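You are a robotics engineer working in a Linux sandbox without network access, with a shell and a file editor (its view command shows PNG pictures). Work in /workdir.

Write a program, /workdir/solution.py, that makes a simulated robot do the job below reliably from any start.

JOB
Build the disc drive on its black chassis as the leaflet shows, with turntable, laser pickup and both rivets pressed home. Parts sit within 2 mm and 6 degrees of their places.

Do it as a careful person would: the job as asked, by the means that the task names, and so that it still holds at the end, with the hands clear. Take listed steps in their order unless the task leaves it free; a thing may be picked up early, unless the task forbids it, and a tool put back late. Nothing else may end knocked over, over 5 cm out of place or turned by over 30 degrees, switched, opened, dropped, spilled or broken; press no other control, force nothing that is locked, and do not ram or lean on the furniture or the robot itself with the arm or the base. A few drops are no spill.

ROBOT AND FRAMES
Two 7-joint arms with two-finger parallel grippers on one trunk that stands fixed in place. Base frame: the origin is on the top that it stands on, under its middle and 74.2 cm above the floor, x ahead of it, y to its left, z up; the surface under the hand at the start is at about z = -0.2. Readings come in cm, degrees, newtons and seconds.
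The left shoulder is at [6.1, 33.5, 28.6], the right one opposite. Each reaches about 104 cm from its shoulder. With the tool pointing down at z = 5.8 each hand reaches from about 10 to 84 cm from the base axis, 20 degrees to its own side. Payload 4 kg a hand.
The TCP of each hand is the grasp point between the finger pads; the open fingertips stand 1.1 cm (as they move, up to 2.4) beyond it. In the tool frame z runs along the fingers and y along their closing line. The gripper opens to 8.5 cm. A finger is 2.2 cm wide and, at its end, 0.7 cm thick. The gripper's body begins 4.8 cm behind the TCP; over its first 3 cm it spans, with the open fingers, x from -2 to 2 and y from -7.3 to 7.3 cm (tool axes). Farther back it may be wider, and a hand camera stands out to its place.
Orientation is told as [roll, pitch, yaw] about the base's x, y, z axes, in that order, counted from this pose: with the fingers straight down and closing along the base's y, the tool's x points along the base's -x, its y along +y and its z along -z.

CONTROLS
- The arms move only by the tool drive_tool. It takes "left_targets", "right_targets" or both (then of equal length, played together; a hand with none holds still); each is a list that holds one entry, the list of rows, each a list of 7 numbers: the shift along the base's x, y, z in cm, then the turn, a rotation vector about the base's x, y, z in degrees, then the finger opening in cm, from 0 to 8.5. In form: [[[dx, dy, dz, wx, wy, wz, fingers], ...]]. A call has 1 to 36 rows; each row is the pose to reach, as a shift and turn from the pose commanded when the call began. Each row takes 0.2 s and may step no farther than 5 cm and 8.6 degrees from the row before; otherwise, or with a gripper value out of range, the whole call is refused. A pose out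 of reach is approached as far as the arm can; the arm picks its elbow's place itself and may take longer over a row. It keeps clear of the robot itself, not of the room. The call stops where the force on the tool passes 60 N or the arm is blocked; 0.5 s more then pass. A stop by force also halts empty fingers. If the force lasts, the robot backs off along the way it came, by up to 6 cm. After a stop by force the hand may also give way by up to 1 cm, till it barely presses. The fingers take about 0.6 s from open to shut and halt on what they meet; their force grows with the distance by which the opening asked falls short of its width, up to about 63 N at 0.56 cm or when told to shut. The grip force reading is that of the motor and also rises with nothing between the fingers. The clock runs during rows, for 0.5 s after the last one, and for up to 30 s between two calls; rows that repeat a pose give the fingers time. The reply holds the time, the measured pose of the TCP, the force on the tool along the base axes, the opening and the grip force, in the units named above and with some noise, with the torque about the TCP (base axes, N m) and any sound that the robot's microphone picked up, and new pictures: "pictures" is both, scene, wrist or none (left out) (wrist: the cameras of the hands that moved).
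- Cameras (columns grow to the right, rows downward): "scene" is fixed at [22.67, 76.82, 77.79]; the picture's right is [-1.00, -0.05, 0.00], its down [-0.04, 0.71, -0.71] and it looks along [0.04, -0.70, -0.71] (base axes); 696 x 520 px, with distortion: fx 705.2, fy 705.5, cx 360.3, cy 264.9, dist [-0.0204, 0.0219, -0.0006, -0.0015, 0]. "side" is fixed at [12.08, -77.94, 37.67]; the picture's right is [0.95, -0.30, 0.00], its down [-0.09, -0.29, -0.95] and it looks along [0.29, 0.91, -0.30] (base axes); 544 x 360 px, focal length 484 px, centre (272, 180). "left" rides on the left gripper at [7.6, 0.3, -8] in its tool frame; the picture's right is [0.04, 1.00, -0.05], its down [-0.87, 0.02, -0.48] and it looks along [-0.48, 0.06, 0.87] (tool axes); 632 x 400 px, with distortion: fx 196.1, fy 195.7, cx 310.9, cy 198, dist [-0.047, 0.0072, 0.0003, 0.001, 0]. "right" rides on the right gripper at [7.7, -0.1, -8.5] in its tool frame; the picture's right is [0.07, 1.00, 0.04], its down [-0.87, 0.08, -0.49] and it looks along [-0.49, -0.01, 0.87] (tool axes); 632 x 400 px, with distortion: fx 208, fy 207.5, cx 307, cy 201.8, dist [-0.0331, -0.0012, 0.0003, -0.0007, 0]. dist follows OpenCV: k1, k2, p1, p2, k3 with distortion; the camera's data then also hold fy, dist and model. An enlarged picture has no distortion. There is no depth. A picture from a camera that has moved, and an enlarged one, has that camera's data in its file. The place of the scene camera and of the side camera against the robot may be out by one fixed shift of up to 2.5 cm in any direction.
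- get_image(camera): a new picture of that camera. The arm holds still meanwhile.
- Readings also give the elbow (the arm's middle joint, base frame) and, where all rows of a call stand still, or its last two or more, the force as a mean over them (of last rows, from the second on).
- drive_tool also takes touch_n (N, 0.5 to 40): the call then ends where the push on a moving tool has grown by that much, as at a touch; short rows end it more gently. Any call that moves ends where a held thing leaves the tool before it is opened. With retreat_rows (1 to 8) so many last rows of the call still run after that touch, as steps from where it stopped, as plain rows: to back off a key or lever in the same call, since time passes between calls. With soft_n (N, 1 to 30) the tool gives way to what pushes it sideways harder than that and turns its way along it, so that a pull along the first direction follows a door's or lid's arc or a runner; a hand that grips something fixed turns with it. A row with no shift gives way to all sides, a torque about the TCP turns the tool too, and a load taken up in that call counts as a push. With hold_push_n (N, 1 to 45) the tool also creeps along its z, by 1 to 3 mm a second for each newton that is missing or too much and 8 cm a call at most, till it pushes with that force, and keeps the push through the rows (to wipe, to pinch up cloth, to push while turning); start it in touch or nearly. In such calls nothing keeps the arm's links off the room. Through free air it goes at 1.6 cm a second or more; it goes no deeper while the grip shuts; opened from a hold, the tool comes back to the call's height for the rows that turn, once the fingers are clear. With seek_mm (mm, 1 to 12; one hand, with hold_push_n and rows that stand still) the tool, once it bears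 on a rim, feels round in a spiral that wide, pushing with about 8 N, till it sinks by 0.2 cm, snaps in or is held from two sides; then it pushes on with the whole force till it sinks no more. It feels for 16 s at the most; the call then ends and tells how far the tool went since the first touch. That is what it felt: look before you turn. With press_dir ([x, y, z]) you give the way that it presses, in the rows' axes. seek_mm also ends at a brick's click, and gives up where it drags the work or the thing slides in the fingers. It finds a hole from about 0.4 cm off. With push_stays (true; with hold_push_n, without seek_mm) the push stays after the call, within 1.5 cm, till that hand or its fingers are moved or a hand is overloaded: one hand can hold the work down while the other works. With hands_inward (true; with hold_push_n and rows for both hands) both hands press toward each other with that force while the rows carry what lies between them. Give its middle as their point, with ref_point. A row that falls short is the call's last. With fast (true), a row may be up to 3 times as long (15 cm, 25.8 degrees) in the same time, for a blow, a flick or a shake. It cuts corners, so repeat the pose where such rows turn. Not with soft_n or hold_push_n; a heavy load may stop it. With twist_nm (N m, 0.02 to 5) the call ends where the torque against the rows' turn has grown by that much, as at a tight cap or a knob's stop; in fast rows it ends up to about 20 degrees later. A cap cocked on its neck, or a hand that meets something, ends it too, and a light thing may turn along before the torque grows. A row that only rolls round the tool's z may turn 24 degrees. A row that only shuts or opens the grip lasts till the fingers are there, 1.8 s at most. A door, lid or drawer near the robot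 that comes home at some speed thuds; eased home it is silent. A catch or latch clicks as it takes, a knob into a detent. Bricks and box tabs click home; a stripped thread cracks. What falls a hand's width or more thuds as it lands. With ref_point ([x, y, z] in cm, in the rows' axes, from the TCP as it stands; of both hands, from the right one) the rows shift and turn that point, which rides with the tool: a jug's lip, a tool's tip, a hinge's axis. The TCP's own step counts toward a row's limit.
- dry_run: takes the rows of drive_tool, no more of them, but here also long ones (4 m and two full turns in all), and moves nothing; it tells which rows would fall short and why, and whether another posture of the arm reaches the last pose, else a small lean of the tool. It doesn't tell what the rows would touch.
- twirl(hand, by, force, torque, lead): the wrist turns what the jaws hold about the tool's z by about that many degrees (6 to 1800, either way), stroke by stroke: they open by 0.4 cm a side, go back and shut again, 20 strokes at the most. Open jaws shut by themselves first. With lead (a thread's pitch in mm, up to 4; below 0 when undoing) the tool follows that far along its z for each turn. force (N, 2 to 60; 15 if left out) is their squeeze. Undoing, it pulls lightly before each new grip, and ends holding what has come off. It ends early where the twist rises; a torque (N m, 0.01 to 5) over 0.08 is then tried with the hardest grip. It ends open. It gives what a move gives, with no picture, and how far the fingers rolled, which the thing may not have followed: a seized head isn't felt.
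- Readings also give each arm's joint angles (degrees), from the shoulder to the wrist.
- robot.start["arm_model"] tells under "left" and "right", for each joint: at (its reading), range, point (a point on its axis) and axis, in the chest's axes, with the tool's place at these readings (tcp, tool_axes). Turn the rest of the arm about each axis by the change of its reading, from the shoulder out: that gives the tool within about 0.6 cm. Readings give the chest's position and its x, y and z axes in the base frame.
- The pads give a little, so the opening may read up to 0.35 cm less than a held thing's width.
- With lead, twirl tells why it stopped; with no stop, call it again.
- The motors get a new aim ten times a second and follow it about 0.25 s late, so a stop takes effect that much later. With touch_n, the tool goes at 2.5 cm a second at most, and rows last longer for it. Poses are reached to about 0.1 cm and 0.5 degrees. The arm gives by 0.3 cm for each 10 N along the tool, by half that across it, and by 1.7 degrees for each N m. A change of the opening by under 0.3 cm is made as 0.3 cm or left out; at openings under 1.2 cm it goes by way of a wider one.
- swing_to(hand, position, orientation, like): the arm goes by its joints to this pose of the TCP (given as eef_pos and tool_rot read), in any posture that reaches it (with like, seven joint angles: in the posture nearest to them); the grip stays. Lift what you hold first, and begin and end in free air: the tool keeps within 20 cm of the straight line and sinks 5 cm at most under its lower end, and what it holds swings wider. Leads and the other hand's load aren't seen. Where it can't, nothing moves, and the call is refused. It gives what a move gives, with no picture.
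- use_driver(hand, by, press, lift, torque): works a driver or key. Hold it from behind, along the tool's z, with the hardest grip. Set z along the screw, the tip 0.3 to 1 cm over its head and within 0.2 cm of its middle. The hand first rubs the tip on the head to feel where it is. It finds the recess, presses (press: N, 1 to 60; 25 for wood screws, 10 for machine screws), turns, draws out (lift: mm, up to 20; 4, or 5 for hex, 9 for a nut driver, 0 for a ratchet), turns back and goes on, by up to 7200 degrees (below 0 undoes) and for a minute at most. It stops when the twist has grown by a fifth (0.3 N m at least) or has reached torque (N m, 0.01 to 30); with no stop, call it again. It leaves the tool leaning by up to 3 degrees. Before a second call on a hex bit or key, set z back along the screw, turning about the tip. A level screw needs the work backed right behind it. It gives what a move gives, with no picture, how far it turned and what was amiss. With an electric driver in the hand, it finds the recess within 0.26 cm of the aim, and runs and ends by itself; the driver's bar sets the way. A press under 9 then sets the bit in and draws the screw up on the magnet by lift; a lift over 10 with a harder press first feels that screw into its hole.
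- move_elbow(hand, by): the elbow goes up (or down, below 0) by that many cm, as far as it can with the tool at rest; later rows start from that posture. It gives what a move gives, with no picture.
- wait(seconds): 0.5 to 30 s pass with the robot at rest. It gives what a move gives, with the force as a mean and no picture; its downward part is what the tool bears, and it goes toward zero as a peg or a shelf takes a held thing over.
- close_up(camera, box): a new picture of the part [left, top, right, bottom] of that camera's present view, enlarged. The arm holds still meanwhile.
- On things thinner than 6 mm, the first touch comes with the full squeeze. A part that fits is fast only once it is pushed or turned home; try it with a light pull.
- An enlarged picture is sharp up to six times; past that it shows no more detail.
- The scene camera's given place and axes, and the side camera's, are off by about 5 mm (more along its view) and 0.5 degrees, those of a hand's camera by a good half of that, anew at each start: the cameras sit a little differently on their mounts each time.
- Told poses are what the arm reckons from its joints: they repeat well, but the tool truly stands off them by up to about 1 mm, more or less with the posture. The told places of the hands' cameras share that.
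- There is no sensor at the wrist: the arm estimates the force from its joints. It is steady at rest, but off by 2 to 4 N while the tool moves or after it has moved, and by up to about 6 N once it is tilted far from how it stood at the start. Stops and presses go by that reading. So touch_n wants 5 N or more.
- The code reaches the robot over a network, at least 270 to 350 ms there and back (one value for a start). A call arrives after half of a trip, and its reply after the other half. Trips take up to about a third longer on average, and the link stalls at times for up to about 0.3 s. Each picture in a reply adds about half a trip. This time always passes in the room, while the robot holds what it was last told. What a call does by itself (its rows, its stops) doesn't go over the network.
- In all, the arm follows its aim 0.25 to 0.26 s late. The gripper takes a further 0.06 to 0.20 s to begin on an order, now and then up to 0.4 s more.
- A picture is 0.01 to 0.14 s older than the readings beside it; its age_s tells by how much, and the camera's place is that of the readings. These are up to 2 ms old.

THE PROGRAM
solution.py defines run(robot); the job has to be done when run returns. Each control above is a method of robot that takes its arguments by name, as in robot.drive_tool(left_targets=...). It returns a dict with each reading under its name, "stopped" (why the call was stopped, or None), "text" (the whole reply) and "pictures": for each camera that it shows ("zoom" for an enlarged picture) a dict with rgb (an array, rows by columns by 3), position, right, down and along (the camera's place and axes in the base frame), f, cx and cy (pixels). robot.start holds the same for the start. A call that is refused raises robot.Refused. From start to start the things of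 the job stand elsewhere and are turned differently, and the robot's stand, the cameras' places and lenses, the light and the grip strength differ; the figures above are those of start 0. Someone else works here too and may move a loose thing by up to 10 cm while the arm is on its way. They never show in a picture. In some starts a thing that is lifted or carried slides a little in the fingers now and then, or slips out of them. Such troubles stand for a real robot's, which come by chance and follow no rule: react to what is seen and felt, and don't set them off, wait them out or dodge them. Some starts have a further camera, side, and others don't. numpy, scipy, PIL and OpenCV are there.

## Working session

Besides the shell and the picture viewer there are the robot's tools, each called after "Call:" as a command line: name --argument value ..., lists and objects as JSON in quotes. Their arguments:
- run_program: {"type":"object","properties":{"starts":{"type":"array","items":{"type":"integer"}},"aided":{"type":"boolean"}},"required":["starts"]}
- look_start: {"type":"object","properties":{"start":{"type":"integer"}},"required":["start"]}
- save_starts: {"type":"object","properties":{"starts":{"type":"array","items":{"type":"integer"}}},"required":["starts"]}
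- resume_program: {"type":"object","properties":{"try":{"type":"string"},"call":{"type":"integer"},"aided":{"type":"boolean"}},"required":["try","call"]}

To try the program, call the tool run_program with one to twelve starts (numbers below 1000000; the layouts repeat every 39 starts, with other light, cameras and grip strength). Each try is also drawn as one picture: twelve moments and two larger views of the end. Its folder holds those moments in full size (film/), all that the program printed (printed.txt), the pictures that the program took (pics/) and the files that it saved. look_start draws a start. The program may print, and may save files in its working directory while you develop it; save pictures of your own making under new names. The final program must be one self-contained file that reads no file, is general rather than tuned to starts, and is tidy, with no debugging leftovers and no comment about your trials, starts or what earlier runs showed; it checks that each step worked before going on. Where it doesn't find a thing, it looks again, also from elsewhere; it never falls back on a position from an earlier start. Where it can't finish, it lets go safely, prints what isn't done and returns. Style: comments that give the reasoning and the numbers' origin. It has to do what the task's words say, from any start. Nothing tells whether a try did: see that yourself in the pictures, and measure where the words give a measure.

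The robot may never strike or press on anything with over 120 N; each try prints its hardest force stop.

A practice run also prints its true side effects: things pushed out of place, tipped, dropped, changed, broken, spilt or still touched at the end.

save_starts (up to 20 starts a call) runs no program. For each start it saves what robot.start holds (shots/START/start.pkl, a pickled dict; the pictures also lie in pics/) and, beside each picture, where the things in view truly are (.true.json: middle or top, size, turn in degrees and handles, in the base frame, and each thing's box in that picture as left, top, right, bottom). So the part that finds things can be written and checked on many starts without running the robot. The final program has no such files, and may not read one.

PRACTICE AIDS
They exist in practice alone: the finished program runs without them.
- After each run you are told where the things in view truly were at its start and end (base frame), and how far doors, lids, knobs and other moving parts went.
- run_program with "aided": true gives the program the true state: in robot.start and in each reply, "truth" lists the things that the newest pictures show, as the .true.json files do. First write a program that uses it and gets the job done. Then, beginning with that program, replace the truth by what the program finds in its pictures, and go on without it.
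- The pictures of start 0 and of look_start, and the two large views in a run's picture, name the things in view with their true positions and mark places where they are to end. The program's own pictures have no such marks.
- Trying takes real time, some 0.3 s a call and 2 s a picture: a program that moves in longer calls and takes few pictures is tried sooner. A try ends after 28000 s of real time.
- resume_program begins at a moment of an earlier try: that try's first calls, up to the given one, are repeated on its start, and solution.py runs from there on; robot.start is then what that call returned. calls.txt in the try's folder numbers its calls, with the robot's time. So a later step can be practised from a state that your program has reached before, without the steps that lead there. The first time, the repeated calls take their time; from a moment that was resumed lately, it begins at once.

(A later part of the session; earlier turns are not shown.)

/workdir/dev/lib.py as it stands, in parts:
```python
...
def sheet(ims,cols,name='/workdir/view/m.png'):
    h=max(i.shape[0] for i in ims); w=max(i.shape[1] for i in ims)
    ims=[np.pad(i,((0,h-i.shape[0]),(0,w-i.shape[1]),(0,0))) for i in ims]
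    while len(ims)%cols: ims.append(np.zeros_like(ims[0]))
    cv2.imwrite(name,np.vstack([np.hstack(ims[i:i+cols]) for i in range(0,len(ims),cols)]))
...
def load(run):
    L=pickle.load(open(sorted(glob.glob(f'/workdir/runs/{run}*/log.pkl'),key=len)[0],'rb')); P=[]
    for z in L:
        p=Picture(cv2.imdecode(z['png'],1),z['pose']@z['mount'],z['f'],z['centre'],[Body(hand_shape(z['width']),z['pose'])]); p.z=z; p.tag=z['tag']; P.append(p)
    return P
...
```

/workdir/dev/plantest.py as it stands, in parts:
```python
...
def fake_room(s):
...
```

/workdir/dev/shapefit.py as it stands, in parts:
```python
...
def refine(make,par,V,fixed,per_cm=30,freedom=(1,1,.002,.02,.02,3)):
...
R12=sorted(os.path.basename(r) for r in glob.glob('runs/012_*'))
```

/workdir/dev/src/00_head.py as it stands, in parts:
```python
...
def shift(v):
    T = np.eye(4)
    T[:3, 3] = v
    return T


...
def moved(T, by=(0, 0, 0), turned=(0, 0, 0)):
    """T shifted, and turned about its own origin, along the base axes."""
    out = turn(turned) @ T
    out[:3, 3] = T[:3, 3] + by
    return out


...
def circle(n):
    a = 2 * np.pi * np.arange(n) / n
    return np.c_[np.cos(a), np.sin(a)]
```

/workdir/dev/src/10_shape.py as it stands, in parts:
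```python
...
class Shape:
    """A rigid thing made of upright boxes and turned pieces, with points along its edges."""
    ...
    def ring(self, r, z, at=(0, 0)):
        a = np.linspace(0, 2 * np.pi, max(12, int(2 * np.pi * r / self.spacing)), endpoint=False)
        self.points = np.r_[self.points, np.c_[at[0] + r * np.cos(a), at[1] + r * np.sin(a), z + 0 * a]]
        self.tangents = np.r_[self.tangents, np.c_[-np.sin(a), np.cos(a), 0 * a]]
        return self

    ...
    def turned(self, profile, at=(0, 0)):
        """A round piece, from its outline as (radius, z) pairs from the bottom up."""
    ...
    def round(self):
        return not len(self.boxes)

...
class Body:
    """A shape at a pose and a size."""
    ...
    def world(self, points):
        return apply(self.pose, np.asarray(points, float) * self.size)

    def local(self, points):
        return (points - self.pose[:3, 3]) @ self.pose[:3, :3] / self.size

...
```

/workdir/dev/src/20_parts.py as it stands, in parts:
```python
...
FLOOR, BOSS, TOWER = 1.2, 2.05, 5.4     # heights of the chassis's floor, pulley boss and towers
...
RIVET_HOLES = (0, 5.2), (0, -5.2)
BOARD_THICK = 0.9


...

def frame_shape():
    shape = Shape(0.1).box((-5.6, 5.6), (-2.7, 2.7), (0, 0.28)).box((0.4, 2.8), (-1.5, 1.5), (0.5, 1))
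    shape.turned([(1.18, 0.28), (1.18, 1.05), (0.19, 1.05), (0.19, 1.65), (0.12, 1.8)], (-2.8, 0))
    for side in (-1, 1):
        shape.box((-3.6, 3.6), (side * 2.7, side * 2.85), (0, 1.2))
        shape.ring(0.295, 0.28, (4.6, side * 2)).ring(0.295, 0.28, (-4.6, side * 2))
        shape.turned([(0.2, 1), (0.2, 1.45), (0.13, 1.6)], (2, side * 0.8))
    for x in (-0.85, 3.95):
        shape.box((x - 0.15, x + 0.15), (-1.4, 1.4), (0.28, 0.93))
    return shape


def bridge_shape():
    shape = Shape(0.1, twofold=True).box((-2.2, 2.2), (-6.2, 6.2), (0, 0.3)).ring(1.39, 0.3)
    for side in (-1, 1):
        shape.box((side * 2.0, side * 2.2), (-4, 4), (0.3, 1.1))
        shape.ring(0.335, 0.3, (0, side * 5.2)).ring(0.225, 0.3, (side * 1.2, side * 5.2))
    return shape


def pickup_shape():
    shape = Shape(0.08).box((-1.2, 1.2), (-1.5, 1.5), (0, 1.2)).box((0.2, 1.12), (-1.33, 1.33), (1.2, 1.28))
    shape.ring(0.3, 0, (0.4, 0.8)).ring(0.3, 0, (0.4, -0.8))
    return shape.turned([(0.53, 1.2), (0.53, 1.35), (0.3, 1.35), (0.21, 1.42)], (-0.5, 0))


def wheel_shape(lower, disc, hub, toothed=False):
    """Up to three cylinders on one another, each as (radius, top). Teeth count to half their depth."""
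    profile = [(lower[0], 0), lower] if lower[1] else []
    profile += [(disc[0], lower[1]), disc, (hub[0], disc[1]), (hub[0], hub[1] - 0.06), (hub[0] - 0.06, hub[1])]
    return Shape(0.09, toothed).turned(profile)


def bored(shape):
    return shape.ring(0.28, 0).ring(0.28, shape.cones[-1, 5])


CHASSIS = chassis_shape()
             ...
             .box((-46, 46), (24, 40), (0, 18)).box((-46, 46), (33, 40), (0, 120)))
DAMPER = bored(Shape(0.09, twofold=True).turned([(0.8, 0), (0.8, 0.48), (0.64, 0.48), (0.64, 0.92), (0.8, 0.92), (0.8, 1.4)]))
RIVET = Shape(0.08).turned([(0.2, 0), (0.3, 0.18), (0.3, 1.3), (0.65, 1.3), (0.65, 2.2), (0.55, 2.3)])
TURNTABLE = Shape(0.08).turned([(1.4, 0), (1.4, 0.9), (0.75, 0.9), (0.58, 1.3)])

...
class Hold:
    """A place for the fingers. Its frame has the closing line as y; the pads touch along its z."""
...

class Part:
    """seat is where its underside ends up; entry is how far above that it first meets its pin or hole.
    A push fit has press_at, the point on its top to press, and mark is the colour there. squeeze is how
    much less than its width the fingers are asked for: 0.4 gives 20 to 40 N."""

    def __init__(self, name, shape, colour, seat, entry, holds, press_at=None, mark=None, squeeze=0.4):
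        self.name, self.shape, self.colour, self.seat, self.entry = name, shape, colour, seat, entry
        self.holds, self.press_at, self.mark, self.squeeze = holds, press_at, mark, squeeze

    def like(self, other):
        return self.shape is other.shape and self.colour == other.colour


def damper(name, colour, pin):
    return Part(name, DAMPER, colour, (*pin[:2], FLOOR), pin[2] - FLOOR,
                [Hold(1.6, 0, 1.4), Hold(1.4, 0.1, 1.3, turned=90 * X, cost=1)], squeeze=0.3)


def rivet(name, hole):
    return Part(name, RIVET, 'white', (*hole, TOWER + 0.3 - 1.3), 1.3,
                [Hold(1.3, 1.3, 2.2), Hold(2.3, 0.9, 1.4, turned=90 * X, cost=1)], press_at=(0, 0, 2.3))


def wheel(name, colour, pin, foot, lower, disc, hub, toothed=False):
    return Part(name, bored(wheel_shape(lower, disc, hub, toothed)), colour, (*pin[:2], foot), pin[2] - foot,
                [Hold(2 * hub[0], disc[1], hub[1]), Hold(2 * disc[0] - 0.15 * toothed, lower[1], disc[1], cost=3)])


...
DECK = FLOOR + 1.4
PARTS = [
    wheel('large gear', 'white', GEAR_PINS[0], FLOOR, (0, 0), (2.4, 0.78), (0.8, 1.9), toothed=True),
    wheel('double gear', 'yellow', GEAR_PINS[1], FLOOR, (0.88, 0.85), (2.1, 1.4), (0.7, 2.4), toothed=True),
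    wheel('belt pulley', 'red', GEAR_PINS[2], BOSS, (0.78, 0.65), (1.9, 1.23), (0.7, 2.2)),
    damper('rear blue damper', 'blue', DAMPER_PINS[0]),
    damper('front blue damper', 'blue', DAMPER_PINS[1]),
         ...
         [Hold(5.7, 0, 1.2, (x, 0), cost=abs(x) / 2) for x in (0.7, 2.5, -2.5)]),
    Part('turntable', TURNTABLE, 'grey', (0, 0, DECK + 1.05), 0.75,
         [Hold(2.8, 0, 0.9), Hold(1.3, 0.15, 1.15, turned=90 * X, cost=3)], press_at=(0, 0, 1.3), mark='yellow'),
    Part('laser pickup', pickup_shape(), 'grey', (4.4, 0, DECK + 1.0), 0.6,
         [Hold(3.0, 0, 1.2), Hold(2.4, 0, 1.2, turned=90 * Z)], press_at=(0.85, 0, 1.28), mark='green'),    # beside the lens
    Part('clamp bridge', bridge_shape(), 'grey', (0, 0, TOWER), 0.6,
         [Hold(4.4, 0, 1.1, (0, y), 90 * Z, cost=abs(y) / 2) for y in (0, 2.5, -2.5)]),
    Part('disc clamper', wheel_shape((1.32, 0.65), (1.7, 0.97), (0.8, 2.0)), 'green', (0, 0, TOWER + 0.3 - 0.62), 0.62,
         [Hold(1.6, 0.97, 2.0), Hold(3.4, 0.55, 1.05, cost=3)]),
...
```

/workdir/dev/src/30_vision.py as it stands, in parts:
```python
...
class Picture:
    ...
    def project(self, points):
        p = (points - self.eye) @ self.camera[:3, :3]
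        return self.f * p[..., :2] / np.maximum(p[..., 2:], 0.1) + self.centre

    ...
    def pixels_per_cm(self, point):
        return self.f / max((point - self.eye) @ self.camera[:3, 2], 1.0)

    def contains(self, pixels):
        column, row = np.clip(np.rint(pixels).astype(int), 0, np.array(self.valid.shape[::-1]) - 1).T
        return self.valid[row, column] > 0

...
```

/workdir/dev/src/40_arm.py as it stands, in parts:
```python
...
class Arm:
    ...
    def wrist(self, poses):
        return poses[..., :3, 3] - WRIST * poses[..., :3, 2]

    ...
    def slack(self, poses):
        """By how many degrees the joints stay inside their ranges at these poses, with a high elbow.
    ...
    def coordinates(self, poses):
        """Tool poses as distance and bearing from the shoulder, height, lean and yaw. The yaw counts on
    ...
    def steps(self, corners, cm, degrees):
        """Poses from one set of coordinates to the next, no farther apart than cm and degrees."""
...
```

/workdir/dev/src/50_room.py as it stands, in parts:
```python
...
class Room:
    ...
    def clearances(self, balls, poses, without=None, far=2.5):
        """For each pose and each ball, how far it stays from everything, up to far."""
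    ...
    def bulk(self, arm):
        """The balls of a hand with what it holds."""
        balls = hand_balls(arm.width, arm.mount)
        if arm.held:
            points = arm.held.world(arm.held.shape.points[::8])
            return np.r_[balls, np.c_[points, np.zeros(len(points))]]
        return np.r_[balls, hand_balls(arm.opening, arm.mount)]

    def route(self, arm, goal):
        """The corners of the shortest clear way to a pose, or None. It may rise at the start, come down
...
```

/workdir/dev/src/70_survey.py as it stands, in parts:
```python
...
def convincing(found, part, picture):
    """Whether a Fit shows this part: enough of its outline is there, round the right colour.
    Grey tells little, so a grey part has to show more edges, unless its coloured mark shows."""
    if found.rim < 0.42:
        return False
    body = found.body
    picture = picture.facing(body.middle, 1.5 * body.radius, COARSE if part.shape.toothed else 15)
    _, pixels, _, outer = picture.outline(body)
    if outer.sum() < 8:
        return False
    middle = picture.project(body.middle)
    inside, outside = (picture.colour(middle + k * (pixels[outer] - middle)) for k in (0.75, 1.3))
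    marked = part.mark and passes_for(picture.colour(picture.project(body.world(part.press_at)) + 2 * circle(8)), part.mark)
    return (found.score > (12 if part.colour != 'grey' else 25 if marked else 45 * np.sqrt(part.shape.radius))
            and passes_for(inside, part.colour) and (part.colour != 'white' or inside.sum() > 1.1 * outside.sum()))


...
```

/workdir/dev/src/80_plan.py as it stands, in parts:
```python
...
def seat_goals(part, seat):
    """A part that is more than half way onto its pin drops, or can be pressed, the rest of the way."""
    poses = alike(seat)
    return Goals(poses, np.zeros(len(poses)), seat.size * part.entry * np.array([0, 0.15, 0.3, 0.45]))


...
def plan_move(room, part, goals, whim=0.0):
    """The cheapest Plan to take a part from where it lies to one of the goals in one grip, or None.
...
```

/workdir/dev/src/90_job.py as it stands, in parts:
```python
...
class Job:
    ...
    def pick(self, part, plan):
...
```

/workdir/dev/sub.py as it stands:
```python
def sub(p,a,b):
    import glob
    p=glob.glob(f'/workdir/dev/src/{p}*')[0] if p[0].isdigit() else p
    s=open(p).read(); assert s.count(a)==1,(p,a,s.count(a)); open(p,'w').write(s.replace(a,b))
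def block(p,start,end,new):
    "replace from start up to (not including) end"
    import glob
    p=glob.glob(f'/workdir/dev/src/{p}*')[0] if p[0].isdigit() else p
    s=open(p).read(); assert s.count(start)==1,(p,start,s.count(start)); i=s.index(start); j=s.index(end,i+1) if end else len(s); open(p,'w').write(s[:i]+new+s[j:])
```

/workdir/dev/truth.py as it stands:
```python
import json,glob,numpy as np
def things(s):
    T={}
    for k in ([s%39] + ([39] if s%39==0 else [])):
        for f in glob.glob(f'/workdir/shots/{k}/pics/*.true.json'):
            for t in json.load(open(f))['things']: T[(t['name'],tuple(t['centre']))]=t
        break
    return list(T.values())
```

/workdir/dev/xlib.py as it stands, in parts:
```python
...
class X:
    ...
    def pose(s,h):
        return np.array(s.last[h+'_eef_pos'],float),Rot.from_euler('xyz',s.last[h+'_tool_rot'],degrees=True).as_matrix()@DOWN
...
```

```bash
cd /workdir && cat > /tmp/e.py <<'E'
exec(open('dev/sub.py').read())
block('20','def frame_shape():','def pickup_shape():','''def frame_shape():
    shape = Shape(0.1).box((-5.54, 5.54), (-2.68, 2.68), (0, 0.27)).box((0.4, 2.8), (-1.48, 1.48), (0.5, 0.98))
    shape.turned([(1.18, 0.27), (1.18, 1.07), (0.19, 1.07), (0.19, 1.65), (0.12, 1.8)], (-2.8, 0))
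    for side in (-1, 1):
        shape.box((-3.56, 3.56), (side * 2.68, side * 2.81), (0, 1.23))
        shape.ring(0.295, 0.27, (4.6, side * 2)).ring(0.295, 0.27, (-4.6, side * 2))
        shape.turned([(0.2, 0.98), (0.2, 1.45), (0.13, 1.6)], (2, side * 0.8))
    for x in (-0.85, 3.93):
        shape.box((x - 0.15, x + 0.15), (-1.37, 1.37), (0.27, 0.93))
    return shape


def bridge_shape():
    shape = Shape(0.1, twofold=True).box((-2.2, 2.2), (-6.2, 6.2), (0, PLATE)).ring(1.38, PLATE)
    for side in (-1, 1):
        shape.box((side * 2.02, side * 2.2), (-3.98, 3.98), (PLATE, 1.06))
        shape.ring(0.335, PLATE, (0, side * 5.2)).ring(0.22, PLATE, (side * 1.2, side * 5.2))
    return shape


def damper_shape():
    half = [(0.745, 0), (0.8, 0.055), (0.8, 0.445), (0.73, 0.515), (0.6, 0.515)]
    return bored(Shape(0.09, twofold=True).turned(half + [(r, 1.41 - z) for r, z in half[::-1]]))


''')
sub('20',"BOARD_THICK = 0.9\n","BOARD_THICK, PLATE = 0.9, 0.4           # thickness of the board and of the bridge\n")
block('20',"DAMPER = bored(","RIVET = ","DAMPER = damper_shape()\n")
sub('20',"[(0.2, 0), (0.3, 0.18),","[(0.21, 0), (0.3, 0.15),")
sub('20',"(1.4, 0.9), (0.75, 0.9), (0.58, 1.3)]","(1.4, 0.91), (0.72, 0.91), (0.58, 1.32)]")
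sub('20',"(0.78, 0.65), (1.9, 1.23), (0.7, 2.2))","(0.78, 0.71), (1.9, 1.17), (0.7, 2.22))")
sub('20',"wheel_shape((1.32, 0.65), (1.7, 0.97), (0.8, 2.0)), 'green', (0, 0, TOWER + 0.3 - 0.62), 0.62,","wheel_shape((1.25, 0.63), (1.66, 0.96), (0.77, 2.0)), 'green', (0, 0, TOWER + PLATE - 0.63), 0.63,")
block('20','class Part:','def wheel(name','''class Part:
    """seat is where its underside ends up; entry is how far above that it first meets its pin or hole.
    face is the height at which it can be pressed down and the gap to leave between the fingertips
    for that. mark is a colour and where it shows, for a part that is otherwise grey."""

    def __init__(self, name, shape, colour, seat, entry, holds, face=None, push_fit=False, mark=None):
        self.name, self.shape, self.colour, self.seat, self.entry = name, shape, colour, seat, entry
        self.holds, self.face, self.push_fit, self.mark = holds, face, push_fit, mark
        self.soft = shape is DAMPER

    def like(self, other):
        return self.shape is other.shape and self.colour == other.colour


def damper(name, colour, pin):
    return Part(name, DAMPER, colour, (*pin[:2], FLOOR), pin[2] - FLOOR,
                [Hold(1.6, 0, 1.4), Hold(1.4, 0.1, 1.3, turned=90 * X, cost=1)], face=(1.4, 0.9))     # astride the pin


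def rivet(name, hole):
    return Part(name, RIVET, 'white', (*hole, TOWER + PLATE - 1.3), 1.3,
                [Hold(1.3, 1.3, 2.2), Hold(2.3, 0.9, 1.4, turned=90 * X, cost=1)], face=(2.3, 0), push_fit=True)


''')
sub('20',"lower[1], disc[1], cost=3)])","lower[1], disc[1], cost=3)],\n                face=(hub[1], 0))")
sub('20',"press_at=(0, 0, 1.3), mark='yellow'),","\n         face=(1.3, 0), push_fit=True, mark=('yellow', (0, 0, 1.3))),")
sub('20',"press_at=(0.85, 0, 1.28), mark='green'),    # beside the lens","\n         face=(1.2, 1.5), push_fit=True, mark=('green', (0.7, 0, 1.28))),     # astride the lens")
sub('20',"(0, 0, DECK + 1.05), 0.75","(0, 0, DECK + 1.05), 0.75")
import re
p='dev/src/20_parts.py'; s=open(p).read(); open(p,'w').write(re.sub(r' +\n','\n',s))
sub('70',"body.world(part.press_at)) + 2 * circle(8)), part.mark)","body.world(part.mark[1])) + 2 * circle(8)), part.mark[0])")
E
python3 /tmp/e.py; cat > dev/t.py <<'E'
__name__='x'
exec(open('dev/plantest.py').read())
# block position check
for r in sorted(glob.glob('runs/012_*')):
    r=os.path.basename(r); P=load(r); ch=[Body(CHASSIS,*p.z['bodies'][0]) for p in P if p.tag.endswith('insert')][0]
    B=Shape(0.1).box((-11, -2), (-14.3, -11.3), (0, 1.7)); b=Body(B,ch.pose,ch.size)
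    Q=[p for p in P if p.contains(p.project(b.world(B.points))).mean()>.5 and p.pixels_per_cm(b.middle)>9][2:]
    f=fit(Q,b,(.5,.5,.01,.01,.01,.01),.6)
    B2=Shape(0.2).box((-29, 29), (-15.8, 13.8), (-BOARD_THICK, 0)); g=fit([p for p in P[12:22]],Body(B2,ch.pose,ch.size),(.5,.5,.01,.01,.01,.01),.6)
    print(r,len(Q),round(ch.size,2),'%.2f'%f.match,ch.local(f.body.middle),'%.2f'%g.match,ch.local(g.body.middle))
s=2; room,ch=fake_room(s)
for part in PARTS[:-2]: room.things[part]=Body(part.shape,ch.pose@shift(np.multiply(part.seat,ch.size)),ch.size)
p=[p for p in load('012_start2') if p.z['n']==337][0]; part=PARTS[-2]; b=room.things[part]=Body(RIVET,*p.z['bodies'][0])
pl=plan_move(room,part,seat_goals(part,Body(part.shape,ch.pose@shift(np.multiply(part.seat,ch.size)),ch.size))); a=pl.arm
print(pl.cost,a.side,a.coordinates(pl.pick.pose),a.coordinates(pl.place.pose),a.slack(pl.place.pose),ch.pose[:3,3])
print(a.slack(a.steps(np.array([a.coordinates(pl.pick.pose),a.coordinates(pl.place.pose)])+(0,0,7,0,0,0),4,8)))
E
OMP_NUM_THREADS=1 python3 dev/t.py
```

```text
012_start1 12 0.95 0.48 [ -7.04 -12.88   0.88] 0.67 [-0.02 -0.94 -0.49]
012_start11 16 1.01 0.53 [ -7.05 -12.85   0.89] 0.85 [-0.13 -1.01 -0.46]
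012_start12 50 0.99 0.54 [ -7.01 -12.81   0.9 ] 0.73 [ 0.01 -0.99 -0.43]
012_start2 19 0.99 0.50 [ -7.01 -12.87   0.86] 0.85 [ 0.03 -1.03 -0.46]
012_start20 54 1.01 0.51 [ -7.   -12.92   0.82] 0.76 [ 0.   -1.04 -0.45]
012_start22 29 1.03 0.60 [ -7.01 -12.88   0.84] 0.87 [-0.01 -0.98 -0.44]
012_start3 13 1.01 0.38 [ -7.01 -12.8    0.85] 0.70 [ 0.07 -0.9  -0.57]
012_start30 13 0.96 0.60 [ -7.07 -12.86   0.89] 0.88 [-0.08 -1.06 -0.45]
012_start4 30 0.95 0.43 [ -6.95 -12.84   0.9 ] 0.67 [-0.01 -0.97 -0.55]
012_start5 31 0.95 0.51 [ -7.04 -12.87   0.88] 0.83 [-0.07 -1.07 -0.44]
012_start6 37 0.99 0.56 [ -7.06 -12.9    0.82] 0.60 [ 0.04 -0.95 -0.46]
012_start9 26 1.01 0.58 [ -7.03 -12.89   0.8 ] 0.79 [-0.01 -1.01 -0.44]
24.42587416366716 right [ 45.56  50.86   2.9  -12.5    7.42 239.32] [ 39.17  26.54   7.42 -74.95   2.62  88.  ] 4.748001700644963 [ 35.8 -17.4   0.2]
[25.38 24.92 24.49 24.07 23.68 23.3  22.95 22.62 22.32 22.04 21.78 21.56 21.36 21.18 21.03 19.78 18.37 17.03 15.74 14.51 13.33 12.2  11.13 10.09  9.1   8.14  6.19]
```

```bash
cd /workdir && cat > dev/t.py <<'E'
__name__='x'
exec(open('dev/plantest.py').read())
s=2; room,ch=fake_room(s)
for part in PARTS[:-2]: room.things[part]=Body(part.shape,ch.pose@shift(np.multiply(part.seat,ch.size)),ch.size)
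p=[p for p in load('012_start2') if p.z['n']==337][0]; part=PARTS[-2]; b=room.things[part]=Body(RIVET,*p.z['bodies'][0])
pl=plan_move(room,part,seat_goals(part,Body(part.shape,ch.pose@shift(np.multiply(part.seat,ch.size)),ch.size))); a=pl.arm
a.command=a.pose=moved(pl.pick.pose,2.5*Z); a.width=1.3; a.held=b.at(inv(pl.pick.pose)@b.pose); del room.things[part]
g=moved(pl.place.pose,2.3*Z); print(room.route(a,g))
for up in (0,3,7,13,22): T=moved(g,up*Z)[None]; print(up,a.slack(T),room.clearances(room.bulk(a),T).min(),a.wrist(T))
exec(open('dev/shapefit.py').read())
V=[]
for r in R12[1::2]:
    P=load(r); ch=[Body(CHASSIS,*p.z['bodies'][0]) for p in P if p.tag.endswith('insert')][0]; m=ch.world((-7,-12.9,.8))
    V+=[[p,ch.pose,ch.size] for p in P[8:] if p.contains(p.project(m+4*np.c_[circle(8),[0]*8])).all() and p.pixels_per_cm(m)>9][:4]
mk=lambda x0,x1,y0,y1,h: Shape(0.1).box((-x0,-x1),(-y0,-y1),(0,h))
sheet(refine(mk,dict(x0=11.5,x1=2.5,y0=14.3,y1=11.4,h=1.7),V,(),freedom=(.002,)*6)[:8],4)
E
OMP_NUM_THREADS=1 python3 dev/t.py; dev/lg 012_start2 | grep '^leaflet'
```

```text
[[ 45.56  50.86   5.4  -12.5    7.42 239.32]
 [ 45.56  50.86   5.4  -12.5    7.42 239.32]
 [ 39.17  26.54  12.72 -74.95   2.62  88.  ]
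 [ 39.17  26.54   9.72 -74.95   2.62  88.  ]]
0 [5.16] 1.0116071428571425 [[42.07 14.4  17.73]]
3 [5.79] 2.5 [[42.07 14.4  20.73]]
7 [5.71] 2.5 [[42.07 14.4  24.73]]
13 [1.25] 2.5 [[42.07 14.4  30.73]]
22 [-6.57] 2.5 [[42.07 14.4  39.73]]
24 start 0.610
end 0.777 {'x0': 11.56, 'x1': 2.535, 'y0': 14.22, 'y1': 11.395, 'h': 1.695}
free fit [-0.01  0.    0.    0.02  0.01  0.09] [0.09 0.12 0.58 1.57 2.54 0.58]
leaflet True [-0.68 16.69 -0.9] 1.0
```

```bash
cd /workdir && dev/lg 012_start30 | sed -n '/== rear blue damper 1/,/== rear blue damper 3/p' | grep -A30 '^down' | sed 's/ q \[[^]]*\]//' | cut -c1-150 | head -20;  dev/lg 012_start11 | sed -n '/== front blue damper 0/,/== front blue damper 2/p' | grep -A30 '^down' | sed 's/ q \[[^]]*\]//' | cut -c1-150 | head -20; cat > dev/t.py <<'E'
exec(open('dev/lib.py').read())
ims=[]
for r,key in ('012_start30','rear blue damper:behold'),('012_start11','front blue damper:behold'):
    P=load(r); i=[i for i,p in enumerate(P) if key in p.tag][0]
    for p in P[i-2:i+4]:
        im=np.ascontiguousarray(p.rgb[...,::-1])
        for px in p.z.get('px',[]):
            for u in np.rint(px).astype(int): im[u[1],u[0]]=(255,0,255)
        ims.append(cv2.resize(im,(316,200),interpolation=cv2.INTER_AREA))
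sheet(ims,3)
E
python3 dev/t.py
```

```text
down [0.02 -0.01 1.76 -0.06 0.07 -0.08] entry 2.16 lift 0.0
  #180 347/490s l drive 1  [36.17 5.41 6.62] [-1 -3.6 -150] F [-1.4 0.1 0.6] w 2.48 0.1  
  #181 349/491s l drive 3  [36.17 5.42 10.11] [-0.9 -3.5 -149.9] F [1.5 -1 -1.7] w 2.48 0.1  
behold 0.17 0.04 -45.23 [0.01 0 -0.33 1.36 -7.02 -0.01]
TROUBLE the rear blue damper didn't stay in its seat
  #183 350/493s l drive 1  [36.17 5.41 10.11] [-1 -3.6 -150] F [1.5 -1 -1.6] w 3.01 0.1  
  #184 352/494s l drive 2  [36.16 5.43 13.13] [-0.9 -3.5 -150] F [1.8 -0.2 -2] w 3.01 0.1  
== rear blue damper 2
  #185 354/495s l drive 2  [31.4 2.33 14.82] [-0.2 0 -149.9] F [0.7 1.5 -2.4] w 8.5 0  
scan [36.16 5.48 0.61] (7 True) 1s [('rear blue damper' [37.2 6.1 2.1])]
  #187 356/498s l drive 1  [32.23 2.92 13.99] [-0.2 0 -149.9] F [-0.7 -1.1 -0.2] w 8.5 0.1  
inspect 0.66 0.68 63.24
  #189 358/501s l drive 3  [28.13 2.88 11.27] [11.4 18.8 -148.1] F [0.6 -0.7 1.7] w 8.5 0.2  
inspect 0.42 0.45 3.93
TROUBLE the rear blue damper isn't where it was
  #191 360/503s l drive 1  [28.11 2.88 11.26] [11.3 18.8 -148.2] F [0.2 -0.8 1.2] w 8.5 0  
  #192 361/504s l drive 3  [28.03 2.86 14.28] [11.3 18.8 -148.2] F [0.2 -0.9 -1.5] w 8.5 0  
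== rear blue damper 3
down [0.01 0.03 0.71 -0.11 -0.03 0.05] entry 2.27 lift 0.68
  #180 352/509s r drive 1  [34.03 7.82 3.97] [1.2 -46.9 172.6] F [-0.5 -1.8 1.8] w 2.63 0.1  
  #181 353/509s r drive 3  [34 7.8 7.44] [1.2 -46.8 172.6] F [-0.2 -0.4 -0.8] w 2.63 0  
behold 0 0 0 [0 0 0 0 0 0]
TROUBLE the front blue damper didn't stay in its seat
  #183 355/511s r drive 1  [33.99 7.81 7.41] [1.2 -46.9 172.6] F [-0.1 -0.3 -0.7] w 3.16 0.1  
  #184 357/512s r drive 2  [34 7.83 10.41] [1.2 -46.8 172.6] F [0.7 -0.6 0.6] w 3.16 0  
== front blue damper 1
  #185 360/514s r drive 7  [26.47 6.58 13.52] [0.1 0.2 -180] F [-0.3 0.1 1.9] w 8.51 0.1  
scan [32.06 8.01 0.05] (7 True) 3s []
  #187 363/519s r drive 5  [28.98 5.92 32.62] [-0.2 -0.1 179.9] F [0.8 -0.2 0.6] w 8.51 0.1  
scan [32.06 8.01 0.05] (13 True) 3s [('front blue damper' [36.3 8.2 2.9])]
  #189 366/524s r drive 4  [30.35 6.84 14.26] [0 -0.2 180] F [1 -0.6 1.4] w 8.51 0  
inspect 0.9 0.9 45.07
  #191 368/527s r drive 3  [26.46 6.93 9.85] [-0.2 22.1 179.9] F [0.3 0.9 1.2] w 8.51 0  
  #192 370/528s r move_ 1 {'by': 3.7129509746048726} [26.39 6.95 9.87] [-0.2 22.1 179.9] F [-0.6 -0.8 -0.2] w 8.51 0  
inspect 0.66 0.69 74.1
grounded [-0.01 0 -0.06 -0.02 0.94 0]
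lies [36.28 8.25 1.97] 0 2.12
TROUBLE the fingers can't get at the front blue damper
```

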